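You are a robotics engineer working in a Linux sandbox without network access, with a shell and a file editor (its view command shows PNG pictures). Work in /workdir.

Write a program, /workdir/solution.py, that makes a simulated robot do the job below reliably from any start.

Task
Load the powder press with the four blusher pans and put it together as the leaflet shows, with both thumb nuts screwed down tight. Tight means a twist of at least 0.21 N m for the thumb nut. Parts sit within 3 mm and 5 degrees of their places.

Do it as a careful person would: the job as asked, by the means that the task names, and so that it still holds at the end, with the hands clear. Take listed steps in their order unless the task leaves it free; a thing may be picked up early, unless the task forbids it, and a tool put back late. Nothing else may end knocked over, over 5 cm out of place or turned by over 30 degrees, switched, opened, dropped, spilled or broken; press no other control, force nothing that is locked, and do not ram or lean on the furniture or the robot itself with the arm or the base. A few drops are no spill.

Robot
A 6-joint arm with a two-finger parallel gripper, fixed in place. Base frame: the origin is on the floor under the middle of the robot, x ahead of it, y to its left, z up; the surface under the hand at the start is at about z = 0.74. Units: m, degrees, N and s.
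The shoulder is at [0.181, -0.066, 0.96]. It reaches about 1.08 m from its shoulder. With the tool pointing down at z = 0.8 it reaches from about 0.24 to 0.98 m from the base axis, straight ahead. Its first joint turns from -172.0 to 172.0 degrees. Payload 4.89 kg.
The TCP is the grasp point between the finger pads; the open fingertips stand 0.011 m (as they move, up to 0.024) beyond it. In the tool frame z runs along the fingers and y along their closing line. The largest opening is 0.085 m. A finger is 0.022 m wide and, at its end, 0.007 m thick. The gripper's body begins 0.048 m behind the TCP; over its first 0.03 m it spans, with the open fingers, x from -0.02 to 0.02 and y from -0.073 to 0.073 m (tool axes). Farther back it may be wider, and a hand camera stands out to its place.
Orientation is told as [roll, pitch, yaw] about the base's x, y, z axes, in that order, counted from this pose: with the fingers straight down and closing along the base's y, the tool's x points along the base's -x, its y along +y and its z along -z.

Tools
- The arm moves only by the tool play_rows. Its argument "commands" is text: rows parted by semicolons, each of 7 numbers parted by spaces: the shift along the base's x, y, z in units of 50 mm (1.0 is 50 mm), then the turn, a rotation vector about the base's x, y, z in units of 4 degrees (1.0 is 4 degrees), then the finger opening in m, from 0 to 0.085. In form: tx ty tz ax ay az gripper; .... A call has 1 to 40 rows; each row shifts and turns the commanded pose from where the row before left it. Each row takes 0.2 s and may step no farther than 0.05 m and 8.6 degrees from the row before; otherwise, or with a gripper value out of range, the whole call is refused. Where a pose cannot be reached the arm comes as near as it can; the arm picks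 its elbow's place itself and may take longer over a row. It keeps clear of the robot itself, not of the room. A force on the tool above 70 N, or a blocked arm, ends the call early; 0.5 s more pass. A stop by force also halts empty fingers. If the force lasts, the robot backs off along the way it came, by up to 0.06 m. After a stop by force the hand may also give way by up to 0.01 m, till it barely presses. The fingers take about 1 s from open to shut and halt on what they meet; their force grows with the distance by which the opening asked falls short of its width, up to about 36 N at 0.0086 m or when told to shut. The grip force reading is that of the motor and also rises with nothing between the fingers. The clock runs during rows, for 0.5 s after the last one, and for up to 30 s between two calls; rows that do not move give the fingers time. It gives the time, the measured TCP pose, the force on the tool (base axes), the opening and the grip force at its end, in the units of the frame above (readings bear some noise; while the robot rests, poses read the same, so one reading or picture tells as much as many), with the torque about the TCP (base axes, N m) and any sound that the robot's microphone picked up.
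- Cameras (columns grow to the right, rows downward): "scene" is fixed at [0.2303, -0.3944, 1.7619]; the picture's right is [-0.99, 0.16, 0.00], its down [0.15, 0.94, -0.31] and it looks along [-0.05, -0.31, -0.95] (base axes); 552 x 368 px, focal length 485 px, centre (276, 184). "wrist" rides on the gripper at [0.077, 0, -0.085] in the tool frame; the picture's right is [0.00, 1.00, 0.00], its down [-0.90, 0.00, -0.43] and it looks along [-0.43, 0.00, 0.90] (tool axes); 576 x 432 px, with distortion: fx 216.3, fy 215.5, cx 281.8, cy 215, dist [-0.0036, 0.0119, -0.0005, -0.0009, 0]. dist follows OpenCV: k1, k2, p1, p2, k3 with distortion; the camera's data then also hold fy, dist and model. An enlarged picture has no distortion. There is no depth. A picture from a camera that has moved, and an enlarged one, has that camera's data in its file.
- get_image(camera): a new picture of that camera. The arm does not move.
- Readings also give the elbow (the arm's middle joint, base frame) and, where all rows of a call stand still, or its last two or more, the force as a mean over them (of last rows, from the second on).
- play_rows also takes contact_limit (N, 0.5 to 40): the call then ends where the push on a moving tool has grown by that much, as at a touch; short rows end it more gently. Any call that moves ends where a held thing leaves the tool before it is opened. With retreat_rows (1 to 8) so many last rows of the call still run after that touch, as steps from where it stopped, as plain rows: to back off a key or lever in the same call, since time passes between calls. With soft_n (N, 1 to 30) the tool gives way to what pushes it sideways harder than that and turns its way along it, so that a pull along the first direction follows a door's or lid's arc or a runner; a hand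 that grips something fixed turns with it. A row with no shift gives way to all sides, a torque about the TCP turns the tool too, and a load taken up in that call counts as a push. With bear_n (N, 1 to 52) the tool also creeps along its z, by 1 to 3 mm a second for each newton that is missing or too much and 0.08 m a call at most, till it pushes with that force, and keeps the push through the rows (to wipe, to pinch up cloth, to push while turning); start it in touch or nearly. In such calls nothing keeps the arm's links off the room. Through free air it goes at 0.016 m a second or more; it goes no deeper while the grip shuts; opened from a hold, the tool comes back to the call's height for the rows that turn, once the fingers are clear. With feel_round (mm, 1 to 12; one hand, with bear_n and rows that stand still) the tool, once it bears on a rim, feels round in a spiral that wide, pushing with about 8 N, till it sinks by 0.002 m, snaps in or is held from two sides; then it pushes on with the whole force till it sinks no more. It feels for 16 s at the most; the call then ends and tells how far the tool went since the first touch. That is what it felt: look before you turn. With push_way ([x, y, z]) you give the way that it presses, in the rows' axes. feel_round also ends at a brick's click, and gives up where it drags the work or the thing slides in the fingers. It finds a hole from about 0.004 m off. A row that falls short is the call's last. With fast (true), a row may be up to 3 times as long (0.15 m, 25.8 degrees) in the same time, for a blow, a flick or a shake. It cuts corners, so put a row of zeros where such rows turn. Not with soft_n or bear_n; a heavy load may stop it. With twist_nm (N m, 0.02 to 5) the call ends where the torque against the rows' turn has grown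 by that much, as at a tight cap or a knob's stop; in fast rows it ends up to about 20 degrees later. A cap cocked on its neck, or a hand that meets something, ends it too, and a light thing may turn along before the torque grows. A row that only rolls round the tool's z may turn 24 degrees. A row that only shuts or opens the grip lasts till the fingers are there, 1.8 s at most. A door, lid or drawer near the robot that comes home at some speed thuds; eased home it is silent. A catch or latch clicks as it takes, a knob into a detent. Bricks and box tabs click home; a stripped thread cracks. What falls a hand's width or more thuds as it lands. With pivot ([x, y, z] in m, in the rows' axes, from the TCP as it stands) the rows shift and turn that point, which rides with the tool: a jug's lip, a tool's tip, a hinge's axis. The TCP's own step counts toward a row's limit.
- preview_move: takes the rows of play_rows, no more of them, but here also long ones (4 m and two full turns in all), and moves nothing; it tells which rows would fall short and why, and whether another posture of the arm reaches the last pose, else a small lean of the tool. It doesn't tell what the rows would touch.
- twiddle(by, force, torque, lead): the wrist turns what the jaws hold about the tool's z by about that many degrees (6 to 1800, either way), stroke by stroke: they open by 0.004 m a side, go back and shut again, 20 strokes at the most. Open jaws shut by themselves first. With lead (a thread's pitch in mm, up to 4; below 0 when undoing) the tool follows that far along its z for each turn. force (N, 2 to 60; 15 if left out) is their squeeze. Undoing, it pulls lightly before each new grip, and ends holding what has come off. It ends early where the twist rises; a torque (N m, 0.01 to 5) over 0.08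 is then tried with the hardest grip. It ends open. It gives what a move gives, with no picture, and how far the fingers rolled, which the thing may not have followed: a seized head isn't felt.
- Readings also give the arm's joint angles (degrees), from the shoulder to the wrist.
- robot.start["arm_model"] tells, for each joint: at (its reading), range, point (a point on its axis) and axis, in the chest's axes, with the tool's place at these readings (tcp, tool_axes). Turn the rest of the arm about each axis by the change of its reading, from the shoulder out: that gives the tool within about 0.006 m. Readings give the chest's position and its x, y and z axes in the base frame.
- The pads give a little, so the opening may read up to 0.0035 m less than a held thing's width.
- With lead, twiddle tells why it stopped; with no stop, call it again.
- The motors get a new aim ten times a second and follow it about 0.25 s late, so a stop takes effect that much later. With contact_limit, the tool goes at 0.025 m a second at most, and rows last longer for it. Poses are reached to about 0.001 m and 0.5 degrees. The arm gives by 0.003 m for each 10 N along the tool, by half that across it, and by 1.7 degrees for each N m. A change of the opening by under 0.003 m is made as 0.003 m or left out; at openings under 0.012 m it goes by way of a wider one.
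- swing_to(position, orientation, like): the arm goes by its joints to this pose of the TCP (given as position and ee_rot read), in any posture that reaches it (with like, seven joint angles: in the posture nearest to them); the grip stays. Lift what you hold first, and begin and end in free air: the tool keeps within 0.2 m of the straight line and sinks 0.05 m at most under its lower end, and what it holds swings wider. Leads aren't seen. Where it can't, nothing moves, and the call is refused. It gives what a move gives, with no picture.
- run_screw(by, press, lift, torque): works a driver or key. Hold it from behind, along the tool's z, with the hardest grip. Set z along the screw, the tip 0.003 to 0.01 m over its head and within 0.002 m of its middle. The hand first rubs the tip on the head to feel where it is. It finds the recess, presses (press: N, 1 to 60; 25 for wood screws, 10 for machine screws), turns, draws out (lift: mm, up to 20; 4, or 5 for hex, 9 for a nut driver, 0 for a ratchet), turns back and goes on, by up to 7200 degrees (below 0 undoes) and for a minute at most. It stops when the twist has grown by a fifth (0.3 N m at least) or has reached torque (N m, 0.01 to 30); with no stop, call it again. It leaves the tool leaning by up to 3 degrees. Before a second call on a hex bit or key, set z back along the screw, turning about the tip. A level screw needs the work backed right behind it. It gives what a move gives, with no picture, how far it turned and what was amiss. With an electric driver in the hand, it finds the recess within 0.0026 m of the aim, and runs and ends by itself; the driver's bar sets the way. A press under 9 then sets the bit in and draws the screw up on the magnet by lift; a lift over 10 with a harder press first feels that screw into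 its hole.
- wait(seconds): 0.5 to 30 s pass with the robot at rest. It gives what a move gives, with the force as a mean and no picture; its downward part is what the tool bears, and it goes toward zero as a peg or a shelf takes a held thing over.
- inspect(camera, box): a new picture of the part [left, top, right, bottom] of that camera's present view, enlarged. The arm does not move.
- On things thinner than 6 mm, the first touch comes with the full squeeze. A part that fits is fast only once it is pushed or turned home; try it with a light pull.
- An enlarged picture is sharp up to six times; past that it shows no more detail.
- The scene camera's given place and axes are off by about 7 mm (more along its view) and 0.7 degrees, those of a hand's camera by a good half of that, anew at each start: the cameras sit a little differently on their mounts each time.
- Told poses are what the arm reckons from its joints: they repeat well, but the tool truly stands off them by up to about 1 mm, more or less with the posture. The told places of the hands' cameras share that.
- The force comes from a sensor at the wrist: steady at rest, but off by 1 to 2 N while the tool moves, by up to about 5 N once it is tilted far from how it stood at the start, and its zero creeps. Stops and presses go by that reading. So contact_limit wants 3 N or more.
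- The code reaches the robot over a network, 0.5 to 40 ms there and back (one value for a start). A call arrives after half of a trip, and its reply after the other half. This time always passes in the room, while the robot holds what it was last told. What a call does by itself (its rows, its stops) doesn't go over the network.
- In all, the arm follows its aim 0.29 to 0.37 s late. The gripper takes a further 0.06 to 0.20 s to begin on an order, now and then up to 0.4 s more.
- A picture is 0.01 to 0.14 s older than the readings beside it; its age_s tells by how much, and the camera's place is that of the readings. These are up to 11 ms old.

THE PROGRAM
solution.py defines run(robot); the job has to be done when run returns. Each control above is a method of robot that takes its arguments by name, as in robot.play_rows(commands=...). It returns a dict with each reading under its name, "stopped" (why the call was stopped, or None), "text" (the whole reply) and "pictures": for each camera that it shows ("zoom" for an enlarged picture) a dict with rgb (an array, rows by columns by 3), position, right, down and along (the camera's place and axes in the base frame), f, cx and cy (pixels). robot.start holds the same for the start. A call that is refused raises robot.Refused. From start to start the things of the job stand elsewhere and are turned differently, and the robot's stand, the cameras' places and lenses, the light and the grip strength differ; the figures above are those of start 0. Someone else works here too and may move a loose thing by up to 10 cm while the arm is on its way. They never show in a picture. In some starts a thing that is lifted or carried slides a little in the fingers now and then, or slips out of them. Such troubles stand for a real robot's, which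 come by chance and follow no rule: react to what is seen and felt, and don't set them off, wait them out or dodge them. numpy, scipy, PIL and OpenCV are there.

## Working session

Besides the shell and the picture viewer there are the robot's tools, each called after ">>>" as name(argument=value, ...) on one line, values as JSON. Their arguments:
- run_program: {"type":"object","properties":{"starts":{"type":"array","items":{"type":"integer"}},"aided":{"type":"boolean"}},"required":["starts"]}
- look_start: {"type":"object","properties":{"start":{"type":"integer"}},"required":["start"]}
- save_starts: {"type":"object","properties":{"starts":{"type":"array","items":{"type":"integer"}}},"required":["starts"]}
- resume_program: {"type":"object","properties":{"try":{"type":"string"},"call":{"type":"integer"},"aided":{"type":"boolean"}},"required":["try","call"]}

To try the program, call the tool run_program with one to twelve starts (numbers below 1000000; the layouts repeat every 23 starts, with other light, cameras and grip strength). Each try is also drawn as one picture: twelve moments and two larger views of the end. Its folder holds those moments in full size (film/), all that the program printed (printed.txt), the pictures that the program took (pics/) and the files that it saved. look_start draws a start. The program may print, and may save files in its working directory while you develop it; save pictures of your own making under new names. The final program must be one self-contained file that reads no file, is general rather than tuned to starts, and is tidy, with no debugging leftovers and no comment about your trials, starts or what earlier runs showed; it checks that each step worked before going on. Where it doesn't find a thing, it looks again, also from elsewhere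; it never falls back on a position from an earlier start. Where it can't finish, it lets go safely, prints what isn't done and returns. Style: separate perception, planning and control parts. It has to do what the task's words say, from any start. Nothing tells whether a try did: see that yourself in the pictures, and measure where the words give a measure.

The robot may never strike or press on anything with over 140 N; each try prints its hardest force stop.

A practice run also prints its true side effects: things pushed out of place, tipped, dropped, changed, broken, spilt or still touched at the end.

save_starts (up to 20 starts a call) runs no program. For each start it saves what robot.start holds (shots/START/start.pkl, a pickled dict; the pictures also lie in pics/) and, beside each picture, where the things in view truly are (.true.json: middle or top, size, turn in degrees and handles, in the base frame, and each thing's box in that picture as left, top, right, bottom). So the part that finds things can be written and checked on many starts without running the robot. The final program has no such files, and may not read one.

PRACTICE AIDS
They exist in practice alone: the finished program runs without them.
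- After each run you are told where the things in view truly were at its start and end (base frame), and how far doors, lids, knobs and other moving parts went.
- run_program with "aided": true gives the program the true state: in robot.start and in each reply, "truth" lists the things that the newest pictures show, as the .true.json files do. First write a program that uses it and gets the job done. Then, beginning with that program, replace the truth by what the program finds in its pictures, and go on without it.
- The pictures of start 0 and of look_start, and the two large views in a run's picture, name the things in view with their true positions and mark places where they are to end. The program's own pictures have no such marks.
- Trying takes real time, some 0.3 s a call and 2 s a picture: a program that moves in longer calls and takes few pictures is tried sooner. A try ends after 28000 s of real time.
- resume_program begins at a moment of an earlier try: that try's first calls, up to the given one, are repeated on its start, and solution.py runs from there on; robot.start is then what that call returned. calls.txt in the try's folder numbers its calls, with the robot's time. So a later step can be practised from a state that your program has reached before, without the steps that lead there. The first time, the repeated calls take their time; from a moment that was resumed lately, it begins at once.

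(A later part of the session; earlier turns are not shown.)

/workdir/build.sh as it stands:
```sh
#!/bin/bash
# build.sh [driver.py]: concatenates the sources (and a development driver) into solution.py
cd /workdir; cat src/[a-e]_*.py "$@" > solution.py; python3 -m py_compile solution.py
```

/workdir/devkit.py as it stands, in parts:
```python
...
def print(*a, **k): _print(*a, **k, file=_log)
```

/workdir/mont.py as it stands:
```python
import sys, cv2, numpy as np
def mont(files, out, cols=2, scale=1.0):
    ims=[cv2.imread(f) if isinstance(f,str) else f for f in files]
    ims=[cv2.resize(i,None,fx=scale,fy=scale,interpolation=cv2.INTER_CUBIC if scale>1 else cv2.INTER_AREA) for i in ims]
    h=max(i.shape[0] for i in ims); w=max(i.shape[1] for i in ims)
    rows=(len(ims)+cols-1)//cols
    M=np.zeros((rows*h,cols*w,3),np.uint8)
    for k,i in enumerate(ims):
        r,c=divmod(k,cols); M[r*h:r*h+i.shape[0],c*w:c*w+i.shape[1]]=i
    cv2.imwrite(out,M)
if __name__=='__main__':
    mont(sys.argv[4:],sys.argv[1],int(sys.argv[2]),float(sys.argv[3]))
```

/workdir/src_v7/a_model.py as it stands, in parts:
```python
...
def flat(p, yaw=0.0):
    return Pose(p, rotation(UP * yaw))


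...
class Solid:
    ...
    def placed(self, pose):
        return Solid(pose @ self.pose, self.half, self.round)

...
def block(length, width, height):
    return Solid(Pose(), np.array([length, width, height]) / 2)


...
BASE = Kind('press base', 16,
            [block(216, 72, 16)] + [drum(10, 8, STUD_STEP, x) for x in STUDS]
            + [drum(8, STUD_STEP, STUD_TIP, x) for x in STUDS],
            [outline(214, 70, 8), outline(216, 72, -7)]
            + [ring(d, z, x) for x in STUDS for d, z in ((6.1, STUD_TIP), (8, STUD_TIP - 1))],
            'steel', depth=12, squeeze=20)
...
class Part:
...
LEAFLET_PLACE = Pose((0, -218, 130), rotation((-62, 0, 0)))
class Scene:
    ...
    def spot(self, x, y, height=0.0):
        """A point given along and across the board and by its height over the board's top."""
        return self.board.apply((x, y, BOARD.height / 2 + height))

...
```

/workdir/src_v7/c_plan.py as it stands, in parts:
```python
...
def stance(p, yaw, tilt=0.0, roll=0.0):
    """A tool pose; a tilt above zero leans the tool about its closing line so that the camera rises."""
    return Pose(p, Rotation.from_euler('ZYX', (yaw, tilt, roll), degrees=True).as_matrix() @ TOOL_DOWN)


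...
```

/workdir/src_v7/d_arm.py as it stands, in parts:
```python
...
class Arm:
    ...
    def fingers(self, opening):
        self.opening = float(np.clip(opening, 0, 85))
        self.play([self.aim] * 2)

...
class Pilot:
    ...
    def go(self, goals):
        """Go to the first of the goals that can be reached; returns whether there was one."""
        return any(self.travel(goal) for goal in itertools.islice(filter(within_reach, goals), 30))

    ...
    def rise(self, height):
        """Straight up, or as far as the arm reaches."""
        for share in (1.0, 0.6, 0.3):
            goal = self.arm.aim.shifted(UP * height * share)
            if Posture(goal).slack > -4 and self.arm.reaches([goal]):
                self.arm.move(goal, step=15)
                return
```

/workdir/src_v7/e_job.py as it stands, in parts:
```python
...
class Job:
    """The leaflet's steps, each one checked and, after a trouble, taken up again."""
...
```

>>> run_program(starts=[185,187,190,169], aided=false)

```text
start 185: the program ran to its end; ended at 1312 s after 878 calls; force stops 0; side effects: none; picture: runs/032_start185/film.png
truly, at the start (base frame, m): press base middle [0.33, -0.707, 0.789], turned -180.0 degrees; nest plate middle [0.555, -0.807, 0.761], turned -180.0 degrees; guide plate middle [0.105, -0.807, 0.765], turned -180.0 degrees; pressure bar middle [0.33, -0.842, 0.765], turned -180.0 degrees; blusher pan middle [0.63, -0.732, 0.764], turned -180.0 degrees; punch middle [0.213, -0.577, 0.752], turned -1.0 degrees; blusher pan middle [0.578, -0.732, 0.764], turned 180.0 degrees; punch middle [0.027, -0.616, 0.764], turned 57.0 degrees; blusher pan middle [0.526, -0.732, 0.764], turned -180.0 degrees; punch middle [0.269, -0.637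, 0.764], turned -2.0 degrees; blusher pan middle [0.474, -0.732, 0.764], turned -180.0 degrees; punch middle [0.137, -0.721, 0.764], turned 163.0 degrees; stop sleeve middle [0.625, -0.615, 0.759], turned -103.0 degrees; thick washer middle [0.538, -0.657, 0.763], turned -180.0 degrees; stop sleeve middle [0.092, -0.621, 0.759], turned 5.0 degrees; thick washer middle [0.122, -0.657, 0.763], turned -180.0 degrees
truly, at the end (base frame, m): press base middle [0.33, -0.707, 0.789], turned 180.0 degrees; nest plate middle [0.33, -0.708, 0.767], turned 180.0 degrees; guide plate middle [0.33, -0.708, 0.775], turned 180.0 degrees; pressure bar middle [0.33, -0.707, 0.807], turned 180.0 degrees; punch middle [0.312, -0.708, 0.785], turned -154.0 degrees; punch middle [0.384, -0.707, 0.785], turned 57.0 degrees; punch middle [0.276, -0.708, 0.785], turned -17.0 degrees; punch middle [0.348, -0.707, 0.785], turned 163.0 degrees; stop sleeve middle [0.418, -0.708, 0.791], turned -105.0 degrees; thick washer middle [0.418, -0.708, 0.815], turned -180.0 degrees; thumb nut middle [0.418, -0.707, 0.826], turned 157.0 degrees; thumb nut middle [0.242, -0.707, 0.826], turned 120.0 degrees; press kit board middle [0.33, -0.737, 0.752], turned 180.0 degrees; press leaflet middle [0.333, -0.984, 0.873], turned 180.0 degrees
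The press is put together and both thumb nuts are tight.

start 187: the program ran to its end; ended at 2153 s after 1471 calls; force stops 0; side effects: none; picture: runs/032_start187/film.png
truly, at the start (base frame, m): press base middle [0.408, 0.592, 0.789], turned -45.0 degrees; nest plate middle [0.32, 0.822, 0.761], turned -45.0 degrees; guide plate middle [0.638, 0.503, 0.765], turned -45.0 degrees; pressure bar middle [0.503, 0.687, 0.765], turned -45.0 degrees; blusher pan middle [0.214, 0.822, 0.764], turned -45.0 degrees; punch middle [0.566, 0.329, 0.764], turned -173.0 degrees; blusher pan middle [0.25, 0.785, 0.764], turned -45.0 degrees; punch middle [0.696, 0.288, 0.755], turned -123.0 degrees; blusher pan middle [0.287, 0.748, 0.764], turned -45.0 degrees; punch middle [0.476, 0.459, 0.764], turned -2.0 degrees; blusher pan middle [0.324, 0.711, 0.764], turned -45.0 degrees; punch middle [0.528, 0.508, 0.764], turned -45.0 degrees; stop sleeve middle [0.144, 0.887, 0.75], turned -15.0 degrees; thick washer middle [0.226, 0.704, 0.763], turned -45.0 degrees; stop sleeve middle [0.458, 0.306, 0.75], turned 133.0 degrees; thick washer middle [0.52, 0.409, 0.763], turned -45.0 degrees
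truly, at the end (base frame, m): press base middle [0.409, 0.592, 0.789], turned -45.0 degrees; nest plate middle [0.408, 0.592, 0.767], turned -45.0 degrees; guide plate middle [0.409, 0.591, 0.775], turned -45.0 degrees; pressure bar middle [0.409, 0.592, 0.807], turned -45.0 degrees; punch middle [0.396, 0.604, 0.785], turned -173.0 degrees; punch middle [0.371, 0.629, 0.785], turned -123.0 degrees; punch middle [0.422, 0.579, 0.785], turned -2.0 degrees; punch middle [0.447, 0.553, 0.785], turned -45.0 degrees; thick washer middle [0.347, 0.654, 0.815], turned -45.0 degrees; thumb nut middle [0.47, 0.529, 0.826], turned -26.0 degrees; press kit board middle [0.43, 0.613, 0.752], turned -45.0 degrees; press leaflet middle [0.61, 0.779, 0.873], turned -46.0 degrees
Stopped: no thumb nut was found. Not done: thumb nut.

start 190: the program ran to its end; ended at 1299 s after 885 calls; force stops 0; side effects: none; picture: runs/032_start190/film.png
truly, at the start (base frame, m): press base middle [0.18, -0.707, 0.789], turned 180.0 degrees; nest plate middle [0.405, -0.807, 0.761], turned 180.0 degrees; guide plate middle [-0.045, -0.807, 0.765], turned 180.0 degrees; pressure bar middle [0.18, -0.842, 0.765], turned 180.0 degrees; blusher pan middle [0.48, -0.732, 0.764], turned 180.0 degrees; punch middle [-0.058, -0.709, 0.764], turned 162.0 degrees; blusher pan middle [0.428, -0.732, 0.764], turned 180.0 degrees; punch middle [-0.09, -0.869, 0.764], turned 39.0 degrees; blusher pan middle [0.376, -0.732, 0.764], turned 180.0 degrees; punch middle [0.09, -0.629, 0.764], turned 38.0 degrees; blusher pan middle [0.324, -0.732, 0.764], turned 180.0 degrees; punch middle [0.036, -0.732, 0.764], turned 180.0 degrees; stop sleeve middle [0.442, -0.913,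 0.75], turned 145.0 degrees; thick washer middle [0.388, -0.657, 0.763], turned -180.0 degrees; stop sleeve middle [-0.182, -0.77, 0.749], turned 92.0 degrees; thick washer middle [-0.028, -0.657, 0.763], turned -180.0 degrees
truly, at the end (base frame, m): press base middle [0.18, -0.707, 0.789], turned -180.0 degrees; nest plate middle [0.18, -0.708, 0.767], turned -180.0 degrees; guide plate middle [0.18, -0.708, 0.775], turned -180.0 degrees; pressure bar middle [0.18, -0.708, 0.807], turned -180.0 degrees; punch middle [0.234, -0.707, 0.785], turned 39.0 degrees; thick washer middle [0.268, -0.708, 0.815], turned -179.0 degrees; stop sleeve middle [0.268, -0.707, 0.791], turned -105.0 degrees; thumb nut middle [0.092, -0.707, 0.826], turned -50.0 degrees; thumb nut middle [0.268, -0.707, 0.826], turned 151.0 degrees; press kit board middle [0.18, -0.737, 0.752], turned 180.0 degrees; press leaflet middle [0.18, -0.979, 0.873], turned -180.0 degrees
The press is put together and both thumb nuts are tight.

start 169: the program ran to its end; ended at 1208 s after 813 calls; force stops 0; side effects: none; picture: runs/032_start169/film.png
truly, at the start (base frame, m): press base middle [0.247, -0.682, 0.789], turned 10.0 degrees; nest plate middle [0.458, -0.854, 0.761], turned 180.0 degrees; guide plate middle [0.008, -0.852, 0.765], turned 180.0 degrees; pressure bar middle [0.233, -0.888, 0.765], turned 180.0 degrees; blusher pan middle [0.533, -0.78, 0.764], turned 180.0 degrees; punch middle [-0.151, -0.826, 0.752], turned -94.0 degrees; blusher pan middle [0.481, -0.78, 0.764], turned 180.0 degrees; punch middle [-0.074, -0.796, 0.764], turned 69.0 degrees; blusher pan middle [0.429, -0.779, 0.764], turned 180.0 degrees; punch middle [0.037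, -0.777, 0.764], turned 180.0 degrees; blusher pan middle [0.377, -0.779, 0.764], turned 180.0 degrees; punch middle [0.13, -0.774, 0.764], turned 80.0 degrees; stop sleeve middle [0.459, -0.668, 0.759], turned 147.0 degrees; thick washer middle [0.442, -0.704, 0.763], turned 180.0 degrees; stop sleeve middle [0.019, -0.543, 0.75], turned 89.0 degrees; thick washer middle [0.026, -0.702, 0.763], turned 180.0 degrees
truly, at the end (base frame, m): press base middle [0.247, -0.683, 0.789], turned 10.0 degrees; nest plate middle [0.247, -0.683, 0.767], turned -170.0 degrees; guide plate middle [0.246, -0.683, 0.775], turned -170.0 degrees; pressure bar middle [0.246, -0.683, 0.807], turned -171.0 degrees; punch middle [0.299, -0.674, 0.785], turned 69.0 degrees; stop sleeve middle [0.334, -0.668, 0.791], turned 84.0 degrees; thick washer middle [0.333, -0.668, 0.815], turned 175.0 degrees; thumb nut middle [0.16, -0.697, 0.826], turned 130.0 degrees; thumb nut middle [0.334, -0.668, 0.826], turned 134.0 degrees; press kit board middle [0.233, -0.783, 0.752], turned 180.0 degrees; press leaflet middle [0.267, -1.03, 0.873], turned -180.0 degrees
The press is put together and both thumb nuts are tight.
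```

View /workdir/runs/032_start187/film.png

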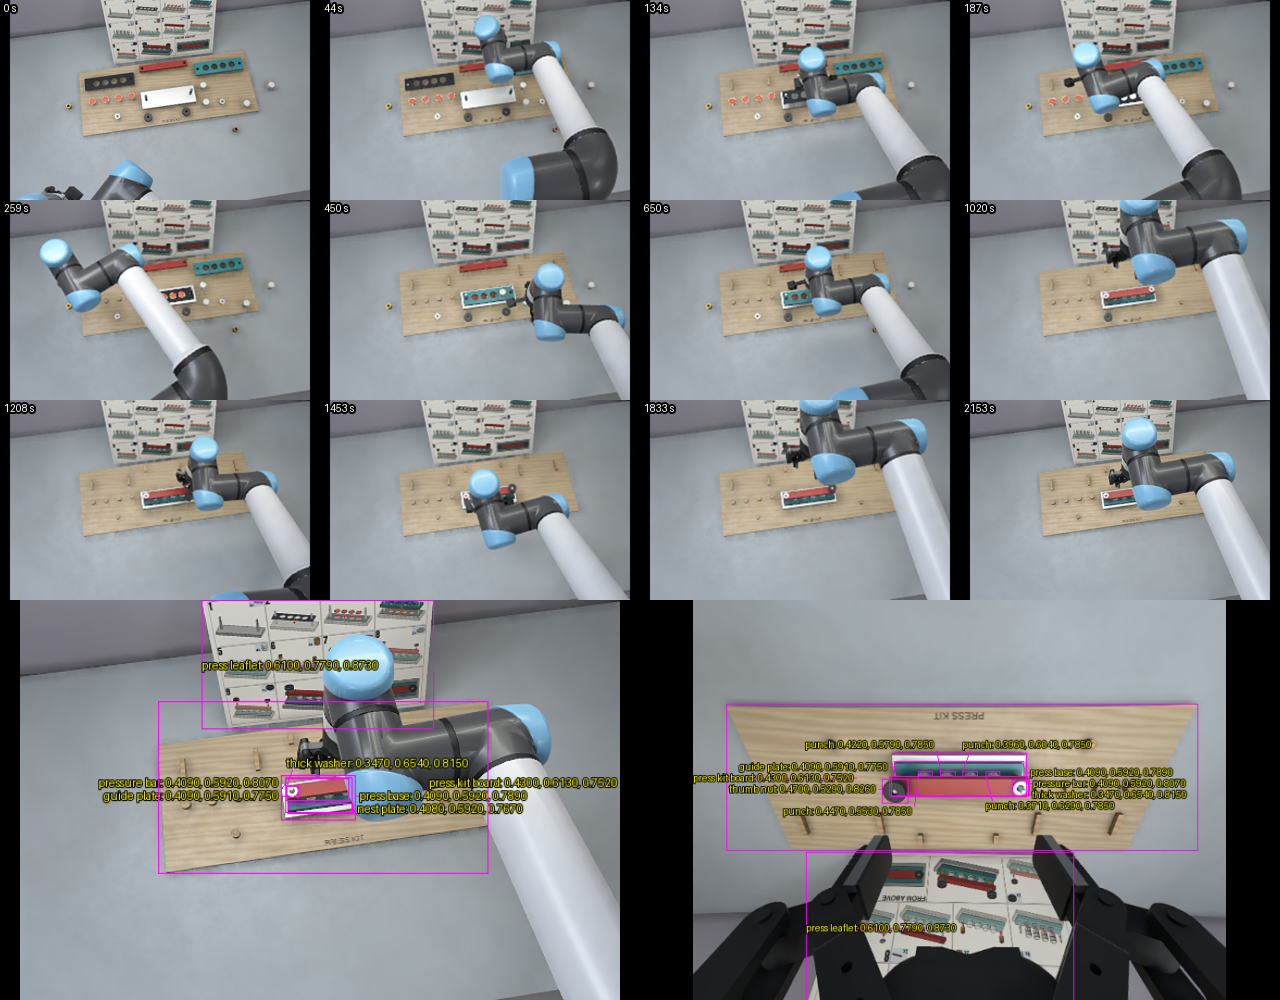

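```bash
cd /workdir; ls runs/032_start187; ls runs/032_start187/pics | wc -l; ls runs/032_start187/film; head -c 1500 runs/032_start187/calls.txt; cat pk.py; cat mkres.py; cat drv4.py
```

```text
calls.txt
film
film.png
pics
printed.txt
solution.py
1284
00_0s.png
01_44s.png
02_134s.png
03_187s.png
04_259s.png
05_450s.png
06_650s.png
07_1020s.png
08_1208s.png
09_1453s.png
10_1833s.png
11_2153s.png
1 0.0 s get_image
2 0.3 s preview_move
3 3.8 s play_rows
4 3.8 s inspect
5 3.8 s inspect
6 3.8 s inspect
7 3.8 s inspect
8 3.9 s inspect
9 3.9 s inspect
10 3.9 s inspect
11 4.0 s preview_move
12 6.2 s play_rows
13 6.2 s inspect
14 6.2 s inspect
15 6.2 s inspect
16 6.3 s inspect
17 6.3 s inspect
18 6.3 s inspect
19 6.3 s inspect
20 26.1 s preview_move
21 28.9 s play_rows
22 28.9 s inspect
23 29.0 s preview_move
24 30.2 s play_rows
25 30.2 s inspect
26 30.3 s preview_move
27 32.2 s play_rows
28 33.0 s play_rows
29 34.2 s play_rows
30 35.3 s play_rows
31 35.3 s inspect
32 35.3 s preview_move
33 36.2 s play_rows
34 37.1 s play_rows
35 37.9 s play_rows
36 40.0 s play_rows
37 41.1 s play_rows
38 41.1 s inspect
39 41.1 s preview_move
40 42.6 s play_rows
41 42.6 s inspect
42 42.6 s preview_move
43 44.3 s play_rows
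44 44.3 s inspect
45 44.4 s preview_move
46 47.0 s play_rows
47 47.0 s inspect
48 47.1 s preview_move
49 52.8 s play_rows
50 52.8 s inspect
51 52.8 s preview_move
52 55.1 s play_rows
53 55.1 s inspect
54 55.1 s preview_move
55 56.6 s play_rows
56 56.6 s inspect
57 86.6 s preview_move
58 87.5 s play_rows
59 95.0 s play_rows
60 96.0 s play_rows
61 96.0 s inspect
62 96.2 s preview_move
63 103.9 s play_rows
64 103.9 s inspect
65 103.9 s preview_move
66 105.8 s play_rows
67 105.8 s inspect
68 108.4 s preview_move
69 108.4 s preview_move
70 113.9 s play_rows
71 113.9 s inspect
72 114.1 s preview_move
73 114.1 s preview_move
74 115.6 s play_rows
75 115.6 s inspect
76 117.3 s play_# pk.py run cols scale n1 n2 ... : montage of the shots with these call numbers (a-b for a range)
import pickle, sys, cv2
from mont import mont
S=pickle.load(open(f'runs/{sys.argv[1]}/shots.pkl','rb')); sel=[]
for t in sys.argv[4:]:
    a,_,b=t.partition('-'); sel+=[s for s in S if int(a)<=s['n']<=int(b or a)]
ims=[]
for s in sel:
    im=s['c']['rgb'][...,::-1].copy(); cv2.putText(im,str(s['n']),(5,25),0,.8,(255,0,0),2); ims.append(im)
mont(ims,'tmp/a.png',int(sys.argv[2]),float(sys.argv[3])); print([s['n'] for s in sel])
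# mkres.py run step: writes tmp/res.py, a tweak that restores the job's state at that step
import sys,pickle
run,k=sys.argv[1],int(sys.argv[2])
n,d=pickle.load(open(f'runs/{run}/state.pkl','rb'))['states'][k]
open('tmp/res.py','w').write(f'''

def tweak(job):
    restore(job, {d!r})
    job.lookout.get_bearings = lambda: None
    job.steady_base = lambda again: None
''')
print('call',n)

import traceback, functools, re
R_ = [None]; DEPTH = [0]; STATES = {}
def say(*w):
    r = R_[0]; print('%5.0f/%4d' % (r.last['t'], r.n), ' ' * DEPTH[0], *w)
def short(x):
    if isinstance(x, Part):
        return '<%s %s tilt %.1f yaw %.1f s %.2f%s>' % (x.kind.name, x.pose.p, angle_between(x.pose.z, UP), heading(x.pose.x), x.score, err(x))
    if isinstance(x, Kind): return x.name
    if isinstance(x, Pose): return '[%s yaw %.1f]' % (x.p, heading(x.x))
    if isinstance(x, Grip): return 'Grip(%s %s rest %s open %.0f cost %.1f)' % (x.tool.p, stance_angles(x.tool), x.rest is not None, x.opening, x.cost)
    if isinstance(x, (list, tuple)) and len(x) and isinstance(x[0], View): return '%d views' % len(x)
    if isinstance(x, np.ndarray) and x.ndim > 1: return 'M'
    if isinstance(x, (int, float, str, bool, tuple, type(None), np.ndarray, np.bool_)): return str(x)
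    return type(x).__name__
def err(part):
    ts = [true_part(t) for t in R_[0].truth if t['name'] == part.kind.name]
    if not ts or part.pose.p[2] < 500: return ''
    t = min(ts, key=lambda t: np.linalg.norm(t.pose.p - part.pose.p))
    return ' err %s' % (part.pose.p - t.pose.p) + ('' if part.kind.round else ' %.1f' % (wrap(2 * (heading(part.pose.x) - heading(t.pose.x))) / 2))
def trace(cls, name, before=False, after=None):
    f = getattr(cls, name)
    @functools.wraps(f)
    def g(self, *a, **k):
        if before: say(name, *map(short, a)); TAG[0] = name
        DEPTH[0] += before
        try:
            out = f(self, *a, **k)
        except Trouble as e:
            if not getattr(e, 'told', 0): say('!! TROUBLE in', name, repr(e)); e.told = 1
            raise
        finally:
            DEPTH[0] -= before
        if after: 
            w = after(self, out, *a, **k)
            if w is not None: say(name, '->', w)
        return out
    setattr(cls, name, g)
def dump(job):
    sc = job.scene; P = lambda p: (p.p.tolist(), p.R.tolist())
    return dict(mount=P(job.arm.mount), board=P(sc.board), leaflet=(P(sc.leaflet.pose), sc.leaflet.half.tolist()), press=P(sc.press.pose),
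                todo=[STEPS.index(s) for s in sc.to_do], parts=[(p.kind.name, P(p.pose), float(p.score)) for p in sc.parts if p is not sc.press])
def restore(job, d):
    sc = job.scene; job.arm.mount = Pose(*d['mount']); sc.board = Pose(*d['board']); sc.leaflet = Solid(Pose(*d['leaflet'][0]), np.array(d['leaflet'][1]))
    sc.press = Part(BASE, Pose(*d['press']), 1.0); sc.parts = [sc.press] + [Part(KINDS[n], Pose(*p), s) for n, p, s in d['parts']]
    for i, s in enumerate(STEPS):
        if i not in d['todo']: sc.tick_off(*s)
def listing(self, out, *a):
    return ''.join('\n' + ' ' * 16 + short(p) for p in self.scene.parts)
def heldtxt(self, out, *a):
    h = self.arm.held; w = Part(h.kind, self.arm.pose @ h.pose, h.score)
    return 'in hand %s swing %.1f w %.1f %s' % (h.pose.p, angle_between(h.pose.z, -UP), self.arm.width, short(w))
trace(Arm, 'creep', after=lambda s, o, goal, force, **k: 'touched %s miss %s F %s' % (o, s.pose.p - goal.p, np.array(R_[0].last['contact_force'])))
trace(Arm, 'twist', after=lambda s, o, *a: '%s %s z %.1f | %s' % (a, o, s.pose.p[2], R_[0].last['text'].strip().split(chr(10))[-1][:200] if not o else ''))
trace(Pilot, 'travel', after=lambda s, o, goal, *a: None if o else 'no way to %s %s' % (goal.p, stance_angles(goal)))
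trace(Pilot, 'go', after=lambda s, o, *a: None if o else 'NO GOAL')
trace(Pilot, 'rise')
trace(Lookout, 'get_bearings', True, listing)
trace(Lookout, 'calibrate_camera', True, lambda s, o: '%s mount %s' % (short(o), s.arm.mount.p))
trace(Lookout, 'search', True, listing)
trace(Lookout, 'search_on', True, lambda s, o, *a: ' '.join(map(short, o)))
trace(Lookout, 'refind', after=lambda s, o, part, *a: '%s %s' % (o, short(part)))
trace(Lookout, 'confirm')
trace(Lookout, 'check_hand', after=heldtxt)
trace(Lookout, 'press_in', after=lambda s, o, *a, **k: short(Part(BASE, o)))
trace(Lookout, 'inspect_seat', after=lambda s, o, kind, centre: '%s %s press %s' % (short(o), o and o.pose.p - s.scene.seat(centre).p, short(Part(BASE, s.scene.press.pose))))
trace(Handler, 'choose_grip', after=lambda s, o, *a: short(o))
for n in ('take', 'shove', 'set_down', 'free_hand', 'let_down_here'): trace(Handler, n, True)
for n in ('line_up', 'reach_in', 'carry'): trace(Handler, n)
for n in ('steady_base', 'insert', 'straddle', 'centre_and_lower', 'bring_plate', 'lower_plate', 'screw_down', 'check_nuts', 'leave'): trace(Job, n, True)
trace(Job, 'finish', True, lambda s, o, *a, **k: str(o))
_fit = Job.fit_next
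def fit_next(self, again):
    k = STEPS.index(self.scene.to_do[0])
    say('=== STEP', k, self.scene.to_do[0][0].name, 'AGAIN' if again else '', 'wall %.0f cpu %.0f' % (time.time() - T0, time.process_time()))
    if not again: STATES[k] = (R_[0].n, dump(self))
    NOTES.extend(['again@%d' % k] * again)
    try: return _fit(self, again)
    except Trouble as e:
        if not getattr(e, 'told', 0): say('!! TROUBLE', repr(e))
        NOTES.append(str(e)[:45]); raise
Job.fit_next = fit_next
NOTES = []; T0 = time.time()
def tell(s, name, kw, o):
    t = o.get('text', '')
    if name == 'preview_move':
        if 'every row is in reach' not in t: say('preview:', re.sub(r'\s+', ' ', t)[:170])
        return
    if name in ('inspect', 'get_image'): return
    if (o.get('stopped') and 'contact_limit' not in kw and name != 'twiddle') or 'out of reach' in t or 'left the tool' in t or 'sound' in t.lower() and 'sound: none' not in t.lower() or '70' in str(o.get('stopped')):
        say('## ', name, o.get('stopped'), '|', re.sub(r'\s+', ' ', t)[:420])
Spy.tell = tell
_run = run
def run(robot):
    r = R_[0] = Spy(robot); jobs = []
    init = Job.__init__
    def keep(self, robot):
        init(self, robot); jobs.append(self); globals().get('tweak', lambda j: None)(self)
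    Job.__init__ = keep
    try:
        _run(r)
    except Exception as e:
        print(traceback.format_exc()); _print('CRASH', repr(e))
    finally:
        j = jobs[0]; _print('left', len(j.scene.to_do), 'calls', r.n, 'previews', r.npre, 'wall %.0f' % (time.time() - T0), NOTES)
        pickle.dump(dict(mount=(j.arm.mount.p, j.arm.mount.R), states=STATES), open('state.pkl', 'wb'))
        pickle.dump(SHOTS, open('shots.pkl', 'wb')); print('wall', time.time() - T0, r.last['t'])
```

```bash
cd /workdir; awk '$2>930 && $2<1330' runs/032_start187/calls.txt | awk '{printf "%s:%s:%s  ", $1,$2,substr($4,1,5)} END{print ""}'; ls runs/032_start187/pics | head -12; cat mont.py
```

```text
863:933.7:play_  864:933.7:inspe  865:934.1:previ  866:934.1:previ  867:935.4:play_  868:935.4:inspe  869:937.4:play_  870:938.5:play_  871:940.3:play_  872:942.6:play_  873:942.7:previ  874:943.7:play_  875:943.7:inspe  876:944.0:previ  877:944.8:play_  878:946.3:play_  879:946.3:inspe  880:946.5:inspe  881:947.4:play_  882:949.6:play_  883:950.9:play_  884:952.4:play_  885:952.4:previ  886:953.9:play_  887:955.8:play_  888:955.8:inspe  889:955.8:previ  890:957.9:play_  891:957.9:inspe  892:957.9:inspe  893:960.1:previ  894:960.2:previ  895:964.0:play_  896:964.1:inspe  897:964.4:previ  898:964.5:previ  899:965.5:play_  900:966.6:play_  901:966.6:inspe  902:968.5:play_  903:969.5:play_  904:971.9:play_  905:974.2:play_  906:974.2:previ  907:975.3:play_  908:975.3:inspe  909:975.6:previ  910:976.7:play_  911:978.9:play_  912:978.9:previ  913:980.2:play_  914:980.2:previ  915:983.5:play_  916:985.6:play_  917:985.6:inspe  918:985.6:inspe  919:985.6:inspe  920:985.6:inspe  921:985.7:inspe  922:985.7:inspe  923:985.7:inspe  924:985.8:previ  925:987.8:play_  926:987.8:inspe  927:987.9:inspe  928:987.9:inspe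  929:987.9:inspe  930:987.9:inspe  931:988.0:inspe  932:988.0:inspe  933:988.0:previ  934:989.5:play_  935:989.5:inspe  936:989.5:inspe  937:989.5:inspe  938:989.6:inspe  939:989.6:inspe  940:989.6:inspe  941:989.6:inspe  942:1019.6:previ  943:1022.9:play_  944:1023.0:inspe  945:1023.0:previ  946:1024.9:play_  947:1024.9:inspe  948:1024.9:inspe  949:1026.7:previ  950:1028.8:play_  951:1028.8:inspe  952:1028.8:previ  953:1030.9:play_  954:1030.9:inspe  955:1030.9:inspe  956:1032.9:previ  957:1036.2:play_  958:1036.2:inspe  959:1036.2:inspe  960:1036.2:inspe  961:1036.2:inspe  962:1036.3:inspe  963:1036.3:inspe  964:1036.3:inspe  965:1036.4:previ  966:1038.4:play_  967:1038.4:inspe  968:1038.5:inspe  969:1038.5:inspe  970:1038.5:inspe  971:1038.5:inspe  972:1038.5:inspe  973:1038.6:inspe  974:1068.6:previ  975:1070.5:play_  976:1070.5:inspe  977:1070.5:inspe  978:1070.6:previ  979:1076.0:play_  980:1076.1:inspe  981:1076.1:inspe  982:1106.1:previ  983:1111.6:play_  984:1111.6:inspe  985:1111.6:inspe  986:1111.7:inspe  987:1111.7:inspe  988:1111.7:inspe  989:1111.7:inspe  990:1111.7:inspe  991:1111.8:previ  992:1114.7:play_  993:1114.7:inspe  994:1114.7:inspe  995:1114.7:inspe  996:1114.8:inspe  997:1114.8:inspe  998:1114.8:inspe  999:1114.8:inspe  1000:1144.8:previ  1001:1144.9:previ  1002:1147.0:play_  1003:1148.0:play_  1004:1148.0:inspe  1005:1148.3:previ  1006:1148.3:previ  1007:1149.2:play_  1008:1150.3:play_  1009:1151.5:play_  1010:1151.5:inspe  1011:1153.3:play_  1012:1154.4:play_  1013:1156.7:play_  1014:1158.8:play_  1015:1158.8:previ  1016:1159.9:play_  1017:1159.9:inspe  1018:1160.1:previ  1019:1161.2:play_  1020:1163.2:play_  1021:1163.2:inspe  1022:1163.4:inspe  1023:1164.3:play_  1024:1166.0:play_  1025:1207.7:twidd  1026:1210.2:play_  1027:1210.2:inspe  1028:1211.2:play_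  1029:1251.7:twidd  1030:1254.1:play_  1031:1254.1:inspe  1032:1255.1:play_  1033:1295.9:twidd  1034:1298.4:play_  1035:1298.4:inspe  1036:1299.3:play_  
000_scene.json
000_scene.png
000_wrist.json
000_wrist.png
001_scene.json
001_scene.png
004_zoom.json
004_zoom.png
005_zoom.json
005_zoom.png
006_zoom.json
006_zoom.png
import sys, cv2, numpy as np
def mont(files, out, cols=2, scale=1.0):
    ims=[cv2.imread(f) if isinstance(f,str) else f for f in files]
    ims=[cv2.resize(i,None,fx=scale,fy=scale,interpolation=cv2.INTER_CUBIC if scale>1 else cv2.INTER_AREA) for i in ims]
    h=max(i.shape[0] for i in ims); w=max(i.shape[1] for i in ims)
    rows=(len(ims)+cols-1)//cols
    M=np.zeros((rows*h,cols*w,3),np.uint8)
    for k,i in enumerate(ims):
        r,c=divmod(k,cols); M[r*h:r*h+i.shape[0],c*w:c*w+i.shape[1]]=i
    cv2.imwrite(out,M)
if __name__=='__main__':
    mont(sys.argv[4:],sys.argv[1],int(sys.argv[2]),float(sys.argv[3]))
```

```bash
cd /workdir; cat > pp.py <<'EOF'
# pp.py run cols scale n1 n2 a-b ...: montage of the saved pictures
import sys, glob, cv2, os
from mont import mont
ims=[]; fs={int(os.path.basename(f).split('_')[0]):f for f in glob.glob(f'runs/{sys.argv[1]}/pics/*.png')}
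for t in sys.argv[4:]:
    a,_,b=t.partition('-')
    for n in sorted(fs):
        if int(a)<=n<=int(b or a):
            im=cv2.imread(fs[n]); cv2.putText(im,str(n),(5,30),0,1,(255,0,0),2); ims.append(im)
mont(ims,'tmp/a.png',int(sys.argv[2]),float(sys.argv[3]))
EOF
python3 pp.py 032_start187 3 0.75 896 901 908 917 926 935 944 947 954
```

```text
(no output)
```

View /workdir/tmp/a.png

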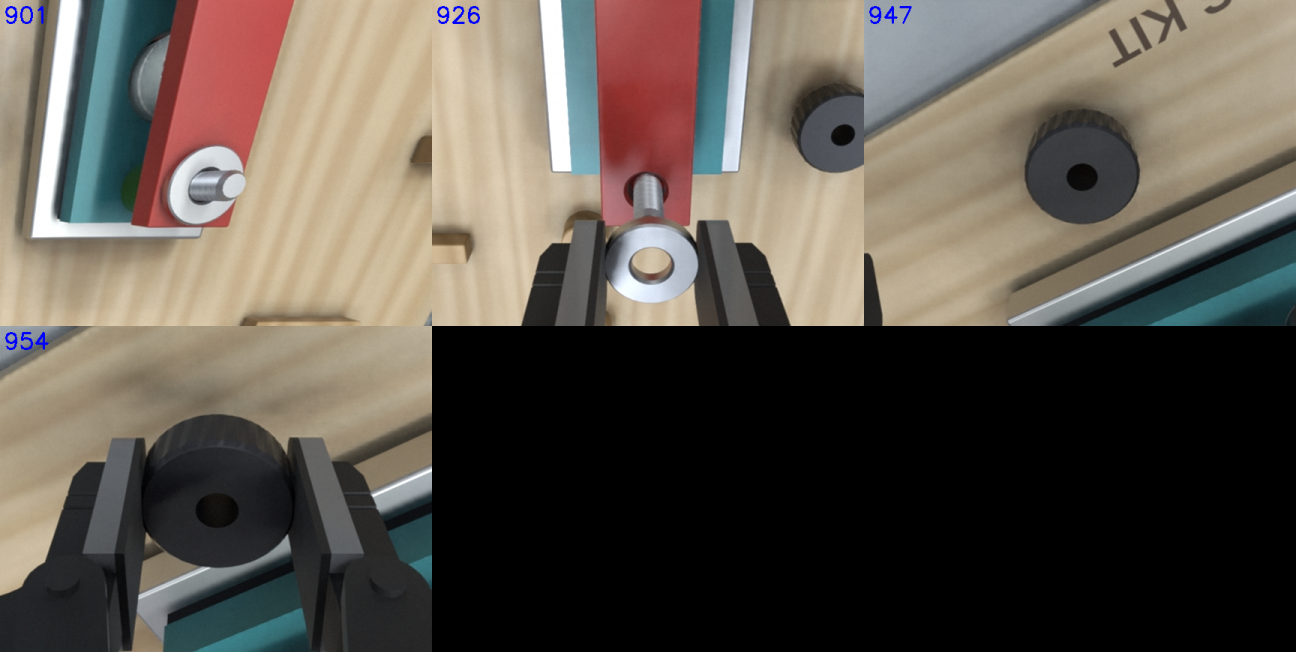

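```bash
cd /workdir; ls runs/032_start187/pics/*.png | xargs -n1 basename | awk -F_ '$1>950 && $1<1060 {printf "%s ", $1}'; python3 pp.py 032_start187 4 0.56 960-986
```

```text
1001 1002 1005 1006 1007 1008 1009 1010 1011 1014 1015 1016 1017 1018 1019 1020 1023 1024 1028 1029 1032 1033 1034 1035 1036 1037 1038 1041 1042 1043 1044 1045 1046 1047 1053 1059 954 963 964 965 966 967 968 969 972 973 974 975 976 977 978 981 982 983 984 985 986 987 991 994 995 998 
```

View /workdir/tmp/a.png

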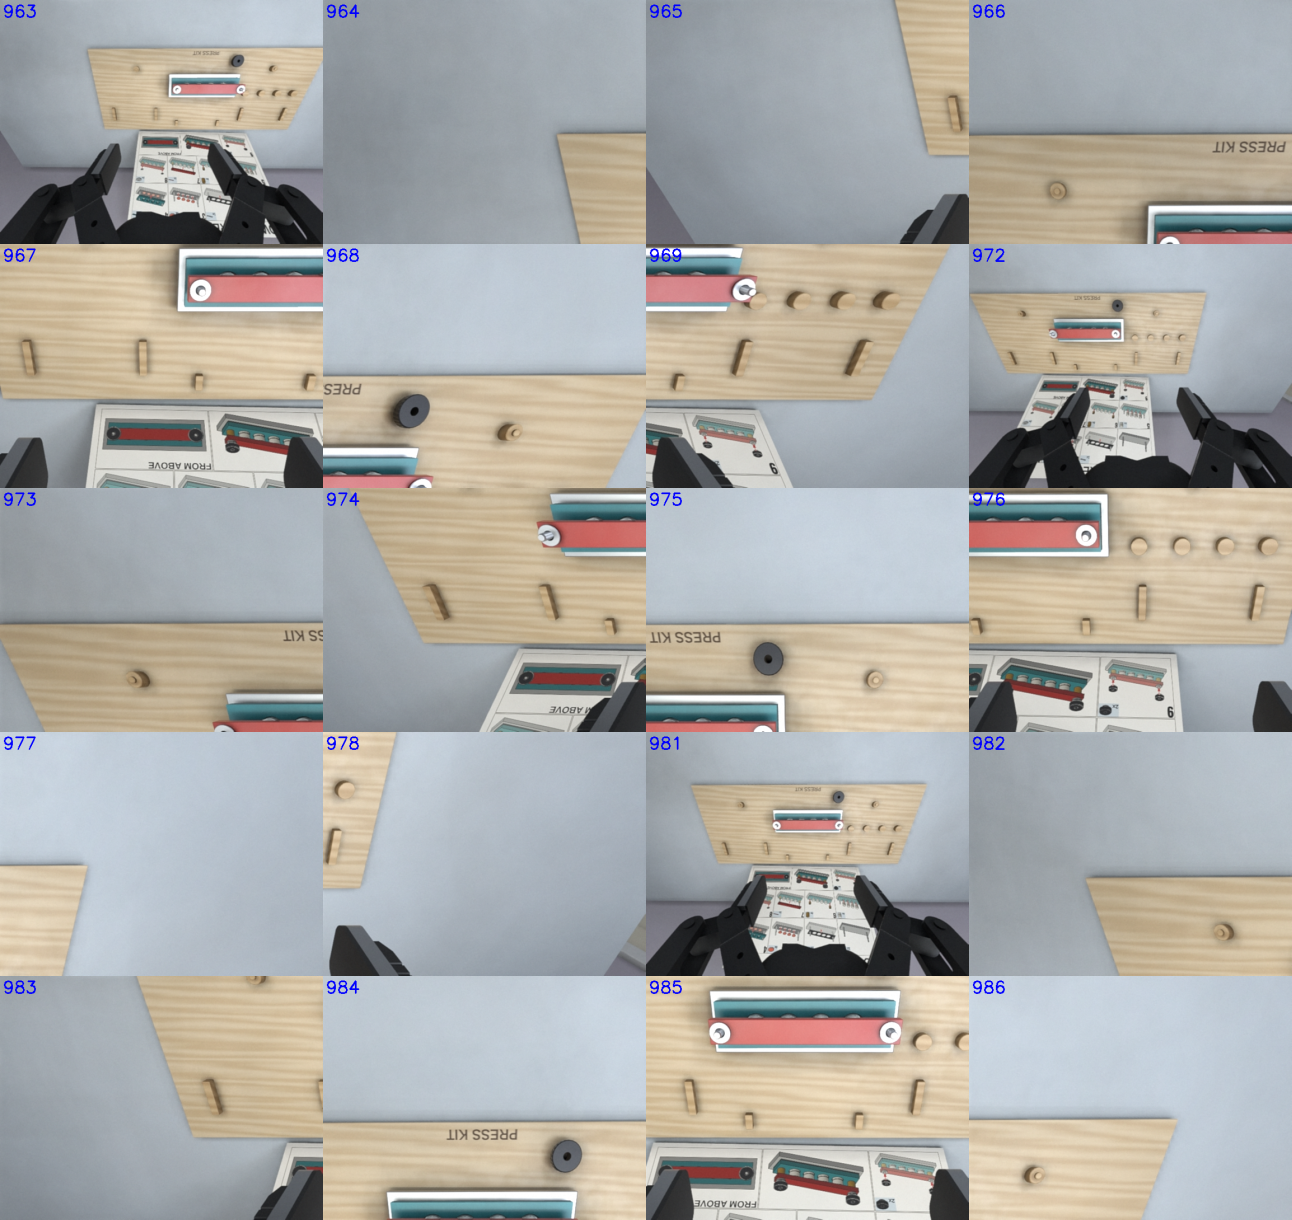

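```bash
cd /workdir; python3 - <<'EOF'
import cv2
from mont import mont
R='runs/032_start187/'
mont([R+'film/07_1020s.png',R+'film/09_1453s.png',R+'pics/1032_zoom.png',R+'pics/1041_zoom.png'],'tmp/a.png',2,1.15)
EOF
cat runs/032_start187/printed.txt | tail -5; sed -n 900,916p runs/032_start187/calls.txt
```

```text
Stopped: no thumb nut was found. Not done: thumb nut.
900 966.6 s play_rows
901 966.6 s inspect
902 968.5 s play_rows
903 969.5 s play_rows
904 971.9 s play_rows
905 974.2 s play_rows
906 974.2 s preview_move
907 975.3 s play_rows
908 975.3 s inspect
909 975.6 s preview_move
910 976.7 s play_rows
911 978.9 s play_rows
912 978.9 s preview_move
913 980.2 s play_rows
914 980.2 s preview_move
915 983.5 s play_rows
916 985.6 s play_rows
```

View /workdir/tmp/a.png

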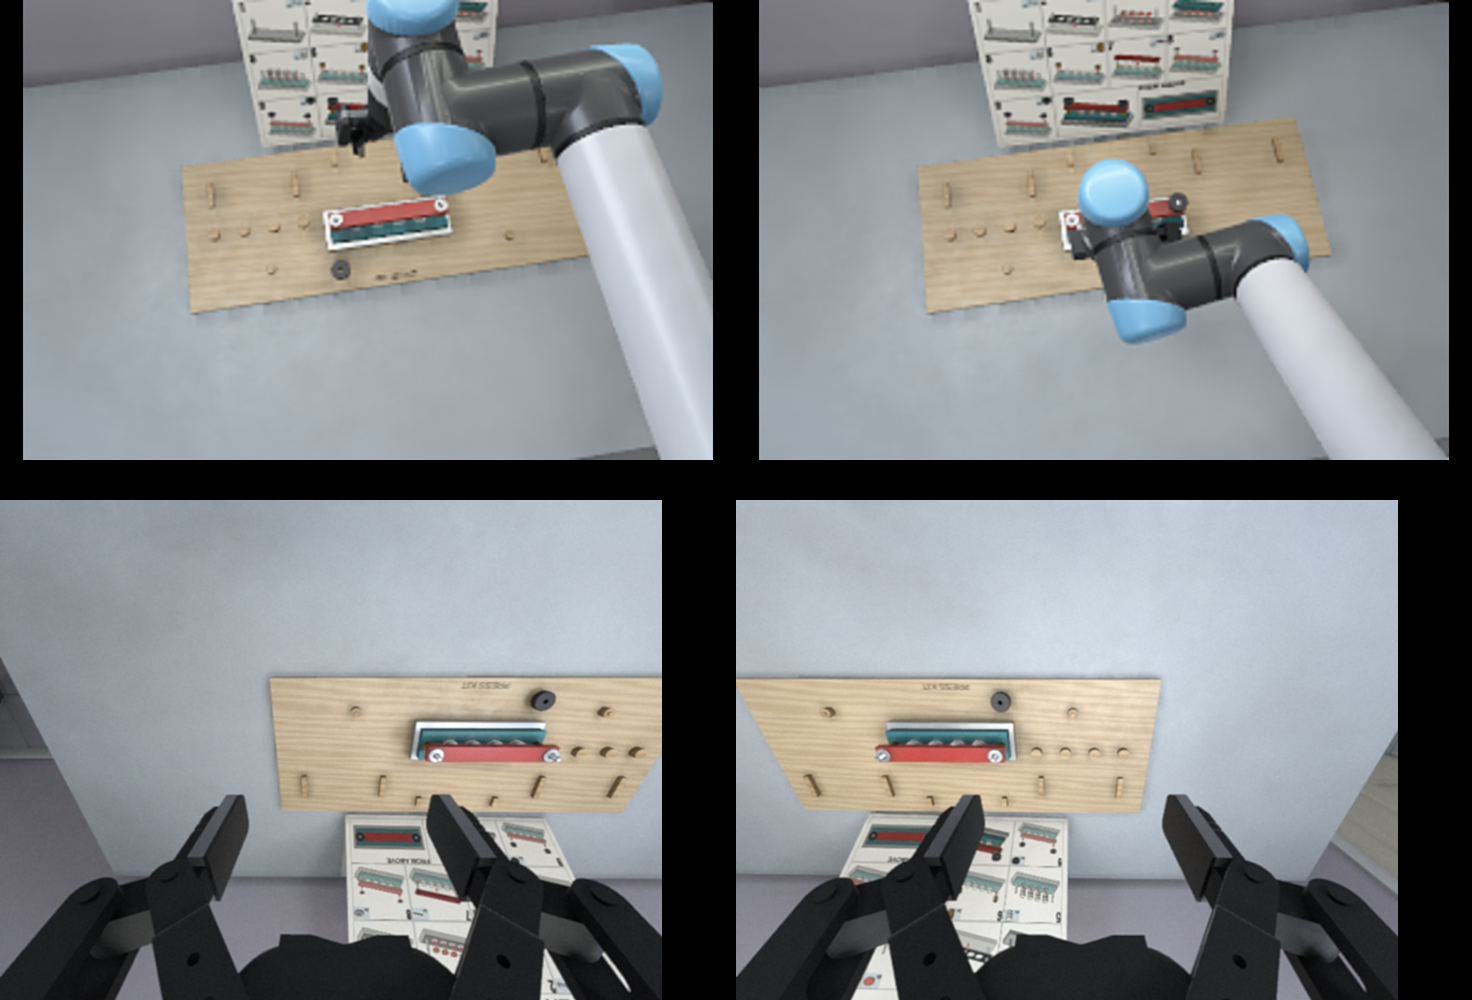

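```bash
cd /workdir; cat devkit.py; cat > tmp/look187.py <<'EOF'


def run(robot):
    print(robot.start['text'])
    job = Job(robot); sc, arm = job.scene, job.arm
    sc.board = flat((430, 613, 744.5), 135)
    sc.leaflet = block(460, 316, 5).placed(sc.board @ LEAFLET_PLACE)
    sc.press = Part(BASE, flat((409, 592, 757), -45)); sc.parts = [sc.press]
    def tell(o):
        print([(t['name'], t.get('middle')) for t in o.get('truth', []) if 'nut' in t['name']])
    tell(robot.get_image(camera='scene')); tell(robot.get_image(camera='wrist'))
    for k in range(6):
        o = robot.wait(seconds=0.5); print(o['text'][-200:]); tell(robot.get_image(camera='scene'))
    job.pilot.rise(100)
    for x, y, h, yaw, tilt in ((-330, -100, 300, 90, 0), (-330, -150, 250, 0, 0), (-330, -150, 250, 180, 0), (330, -100, 300, 90, 0), (330, -150, 250, 0, 0), (330, -150, 250, 180, 0), (0, 330, 400, -90, -20), (-400, 250, 400, 180, -20), (400, 250, 400, 0, -20)):
        ok = job.pilot.go([stance(sc.spot(x, y, h), 135 + yaw, tilt)])
        print(x, y, yaw, ok)
        if ok:
            arm.fingers(85); tell(robot.get_image(camera='wrist'))
EOF
./build.sh tmp/look187.py
```

```text
# ---------------------------------------------------------------- development only
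import pickle, time
np.set_printoptions(precision=2, suppress=True, linewidth=170)
KINDS = {k.name: k for k in (BASE, NEST, GUIDE, BAR, PAN, PUNCH, SLEEVE, WASHER, NUT)}
SHOTS = []
TAG = ['']
class Spy:
    def __init__(s, r): s.r = r; s.start = r.start; s.Refused = r.Refused; s.last = r.start; s.truth = r.start.get('truth', []); s.n = 0; s.npre = 0
    def tell(s, name, kw, o): pass
    def __getattr__(s, name):
        def call(**kw):
            o = getattr(s.r, name)(**kw); s.n += 1; s.npre += name == 'preview_move'
            if 'position' in o: s.last = o
            s.tell(name, kw, o)
            if o.get('truth'): s.truth = o['truth']
            for cam, pic in (o.get('pictures') or {}).items():
                SHOTS.append(dict(c=pic, cam=kw.get('camera'), tag=TAG[0], p=np.array(s.last['position']), e=s.last['ee_rot'], w=s.last['width'], truth=o.get('truth'), n=s.n))
            return o
        return call
def true_part(t):
    k = KINDS[t['name']]; p = np.array(t['centre']) * 1000
    if k is BASE: p[2] = t['foot_top_z'][1] * 1000 - 73
    R = rotation(UP * t['yaw'])
    if t['tilt'] > 45: R = R @ rotation((90, 0, 0))
    return Part(k, Pose(p, R))
def true_scene(truth):
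    T = {t['name']: np.array(t['centre']) * 1000 for t in truth}
    ex = unit((T['nest plate'] - T['guide plate']) * (1, 1, 0)); f = flat((T['nest plate'] + T['guide plate']) / 2, heading(ex))
    sc = Scene(); sc.board = f.shifted(f.y * 70).at_height(744.5); sc.leaflet = block(560, 316, 5).placed(sc.board @ LEAFLET_PLACE); sc.parts = [true_part(t) for t in truth if t['name'] in KINDS]
    return sc
_log = open('log.txt', 'w', buffering=1) if __name__ != '__main__' else None
_print = print
def print(*a, **k): _print(*a, **k, file=_log)
```

>>> resume_program(try="032_start187", call=911, aided=true)

```text
start 187: the program ran to its end; ended at 1027 s after 38 calls; force stops 0; side effects: none; picture: runs/033_start187/film.png
truly, at the start (base frame, m): press base middle [0.408, 0.592, 0.789], turned -45.0 degrees; nest plate middle [0.32, 0.822, 0.761], turned -45.0 degrees; guide plate middle [0.638, 0.503, 0.765], turned -45.0 degrees; pressure bar middle [0.503, 0.687, 0.765], turned -45.0 degrees; blusher pan middle [0.214, 0.822, 0.764], turned -45.0 degrees; punch middle [0.566, 0.329, 0.764], turned -173.0 degrees; blusher pan middle [0.25, 0.785, 0.764], turned -45.0 degrees; punch middle [0.696, 0.288, 0.755], turned -123.0 degrees; blusher pan middle [0.287, 0.748, 0.764], turned -45.0 degrees; punch middle [0.476, 0.459, 0.764], turned -2.0 degrees; blusher pan middle [0.324, 0.711, 0.764], turned -45.0 degrees; punch middle [0.528, 0.508, 0.764], turned -45.0 degrees; stop sleeve middle [0.144, 0.887, 0.75], turned -15.0 degrees; thick washer middle [0.226, 0.704, 0.763], turned -45.0 degrees; stop sleeve middle [0.458, 0.306, 0.75], turned 133.0 degrees; thick washer middle [0.52, 0.409, 0.763], turned -45.0 degrees
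truly, at the end (base frame, m): press base middle [0.409, 0.592, 0.789], turned -45.0 degrees; nest plate middle [0.409, 0.592, 0.767], turned -45.0 degrees; guide plate middle [0.409, 0.591, 0.775], turned -45.0 degrees; pressure bar middle [0.409, 0.592, 0.807], turned -45.0 degrees; thick washer middle [0.347, 0.654, 0.815], turned -45.0 degrees; thick washer middle [0.471, 0.53, 0.815], turned -45.0 degrees; thumb nut middle [0.294, 0.606, 0.758], turned 44.0 degrees
t: 978.9
position: [0.4709, 0.5294, 0.8721]
ee_rot: [-0.2, 0.0, -45.0]
contact_force: [-0.5, -0.8, 0.0]
torque: [0.14, -0.07, -0.01]
width: 0.0248
grip_force: 0.1
joint angles: [40.7, 31.9, 0.0, 89.9, 121.6, 90.0, 85.6]
elbow: [0.2261, 0.1519, 1.321]
joints allow a turn about the tool's z of: [90.0, -260.0]
chest position: [0.0001, -0.0, 0.9599]
chest axes: [[1.0, 0.0, 0.0], [0.0, 1.0, 0.0], [0.0, 0.0, 1.0]]
stopped in row 9: the held thing left the tool; the commanded pose is now the measured one
[('thumb nut', None), ('thumb nut', None)]
[('thumb nut', None), ('thumb nut', None)]
int angles: [40.7, 31.8, 0.0, 90.0, 121.6, 90.0, 85.6]
elbow: [0.2261, 0.1519, 1.321]
chest position: [0.0001, -0.0, 0.9599]
chest axes: [[1.0, 0.0, 0.0], [0.0, 1.0, 0.0], [0.0, 0.0, 1.0]]
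heard: thud
[('thumb nut', None), ('thumb nut', None)]
orce: 0.1
joint angles: [40.7, 31.9, 0.0, 90.0, 121.6, 90.0, 85.6]
elbow: [0.2261, 0.1519, 1.321]
chest position: [0.0001, -0.0, 0.9599]
chest axes: [[1.0, 0.0, 0.0], [0.0, 1.0, 0.0], [0.0, 0.0, 1.0]]
[('thumb nut', None), ('thumb nut', None)]
orce: 0.1
joint angles: [40.7, 31.9, 0.0, 90.0, 121.6, 90.0, 85.6]
elbow: [0.2261, 0.1519, 1.321]
chest position: [0.0001, -0.0, 0.9599]
chest axes: [[1.0, 0.0, 0.0], [0.0, 1.0, 0.0], [0.0, 0.0, 1.0]]
[('thumb nut', None), ('thumb nut', None)]
orce: 0.1
joint angles: [40.7, 31.9, 0.0, 90.0, 121.6, 90.0, 85.6]
elbow: [0.2261, 0.1519, 1.321]
chest position: [0.0001, -0.0, 0.9599]
chest axes: [[1.0, 0.0, 0.0], [0.0, 1.0, 0.0], [0.0, 0.0, 1.0]]
[('thumb nut', None), ('thumb nut', None)]
orce: 0.1
joint angles: [40.7, 31.9, 0.0, 90.0, 121.6, 90.0, 85.6]
elbow: [0.2261, 0.1519, 1.321]
chest position: [0.0001, -0.0, 0.9599]
chest axes: [[1.0, 0.0, 0.0], [0.0, 1.0, 0.0], [0.0, 0.0, 1.0]]
[('thumb nut', None), ('thumb nut', None)]
orce: 0.0
joint angles: [40.7, 31.9, 0.0, 90.0, 121.6, 90.0, 85.6]
elbow: [0.2261, 0.1519, 1.321]
chest position: [0.0001, -0.0, 0.9599]
chest axes: [[1.0, 0.0, 0.0], [0.0, 1.0, 0.0], [0.0, 0.0, 1.0]]
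[('thumb nut', None), ('thumb nut', None)]
-330 -100 90 True
[('thumb nut', None)]
-330 -150 0 True
[('thumb nut', None)]
-330 -150 180 True
[('thumb nut', None)]
330 -100 90 False
330 -150 0 False
330 -150 180 False
0 330 -90 False
-400 250 180 True
[('thumb nut', None)]
400 250 0 True
[('thumb nut', None)]
```

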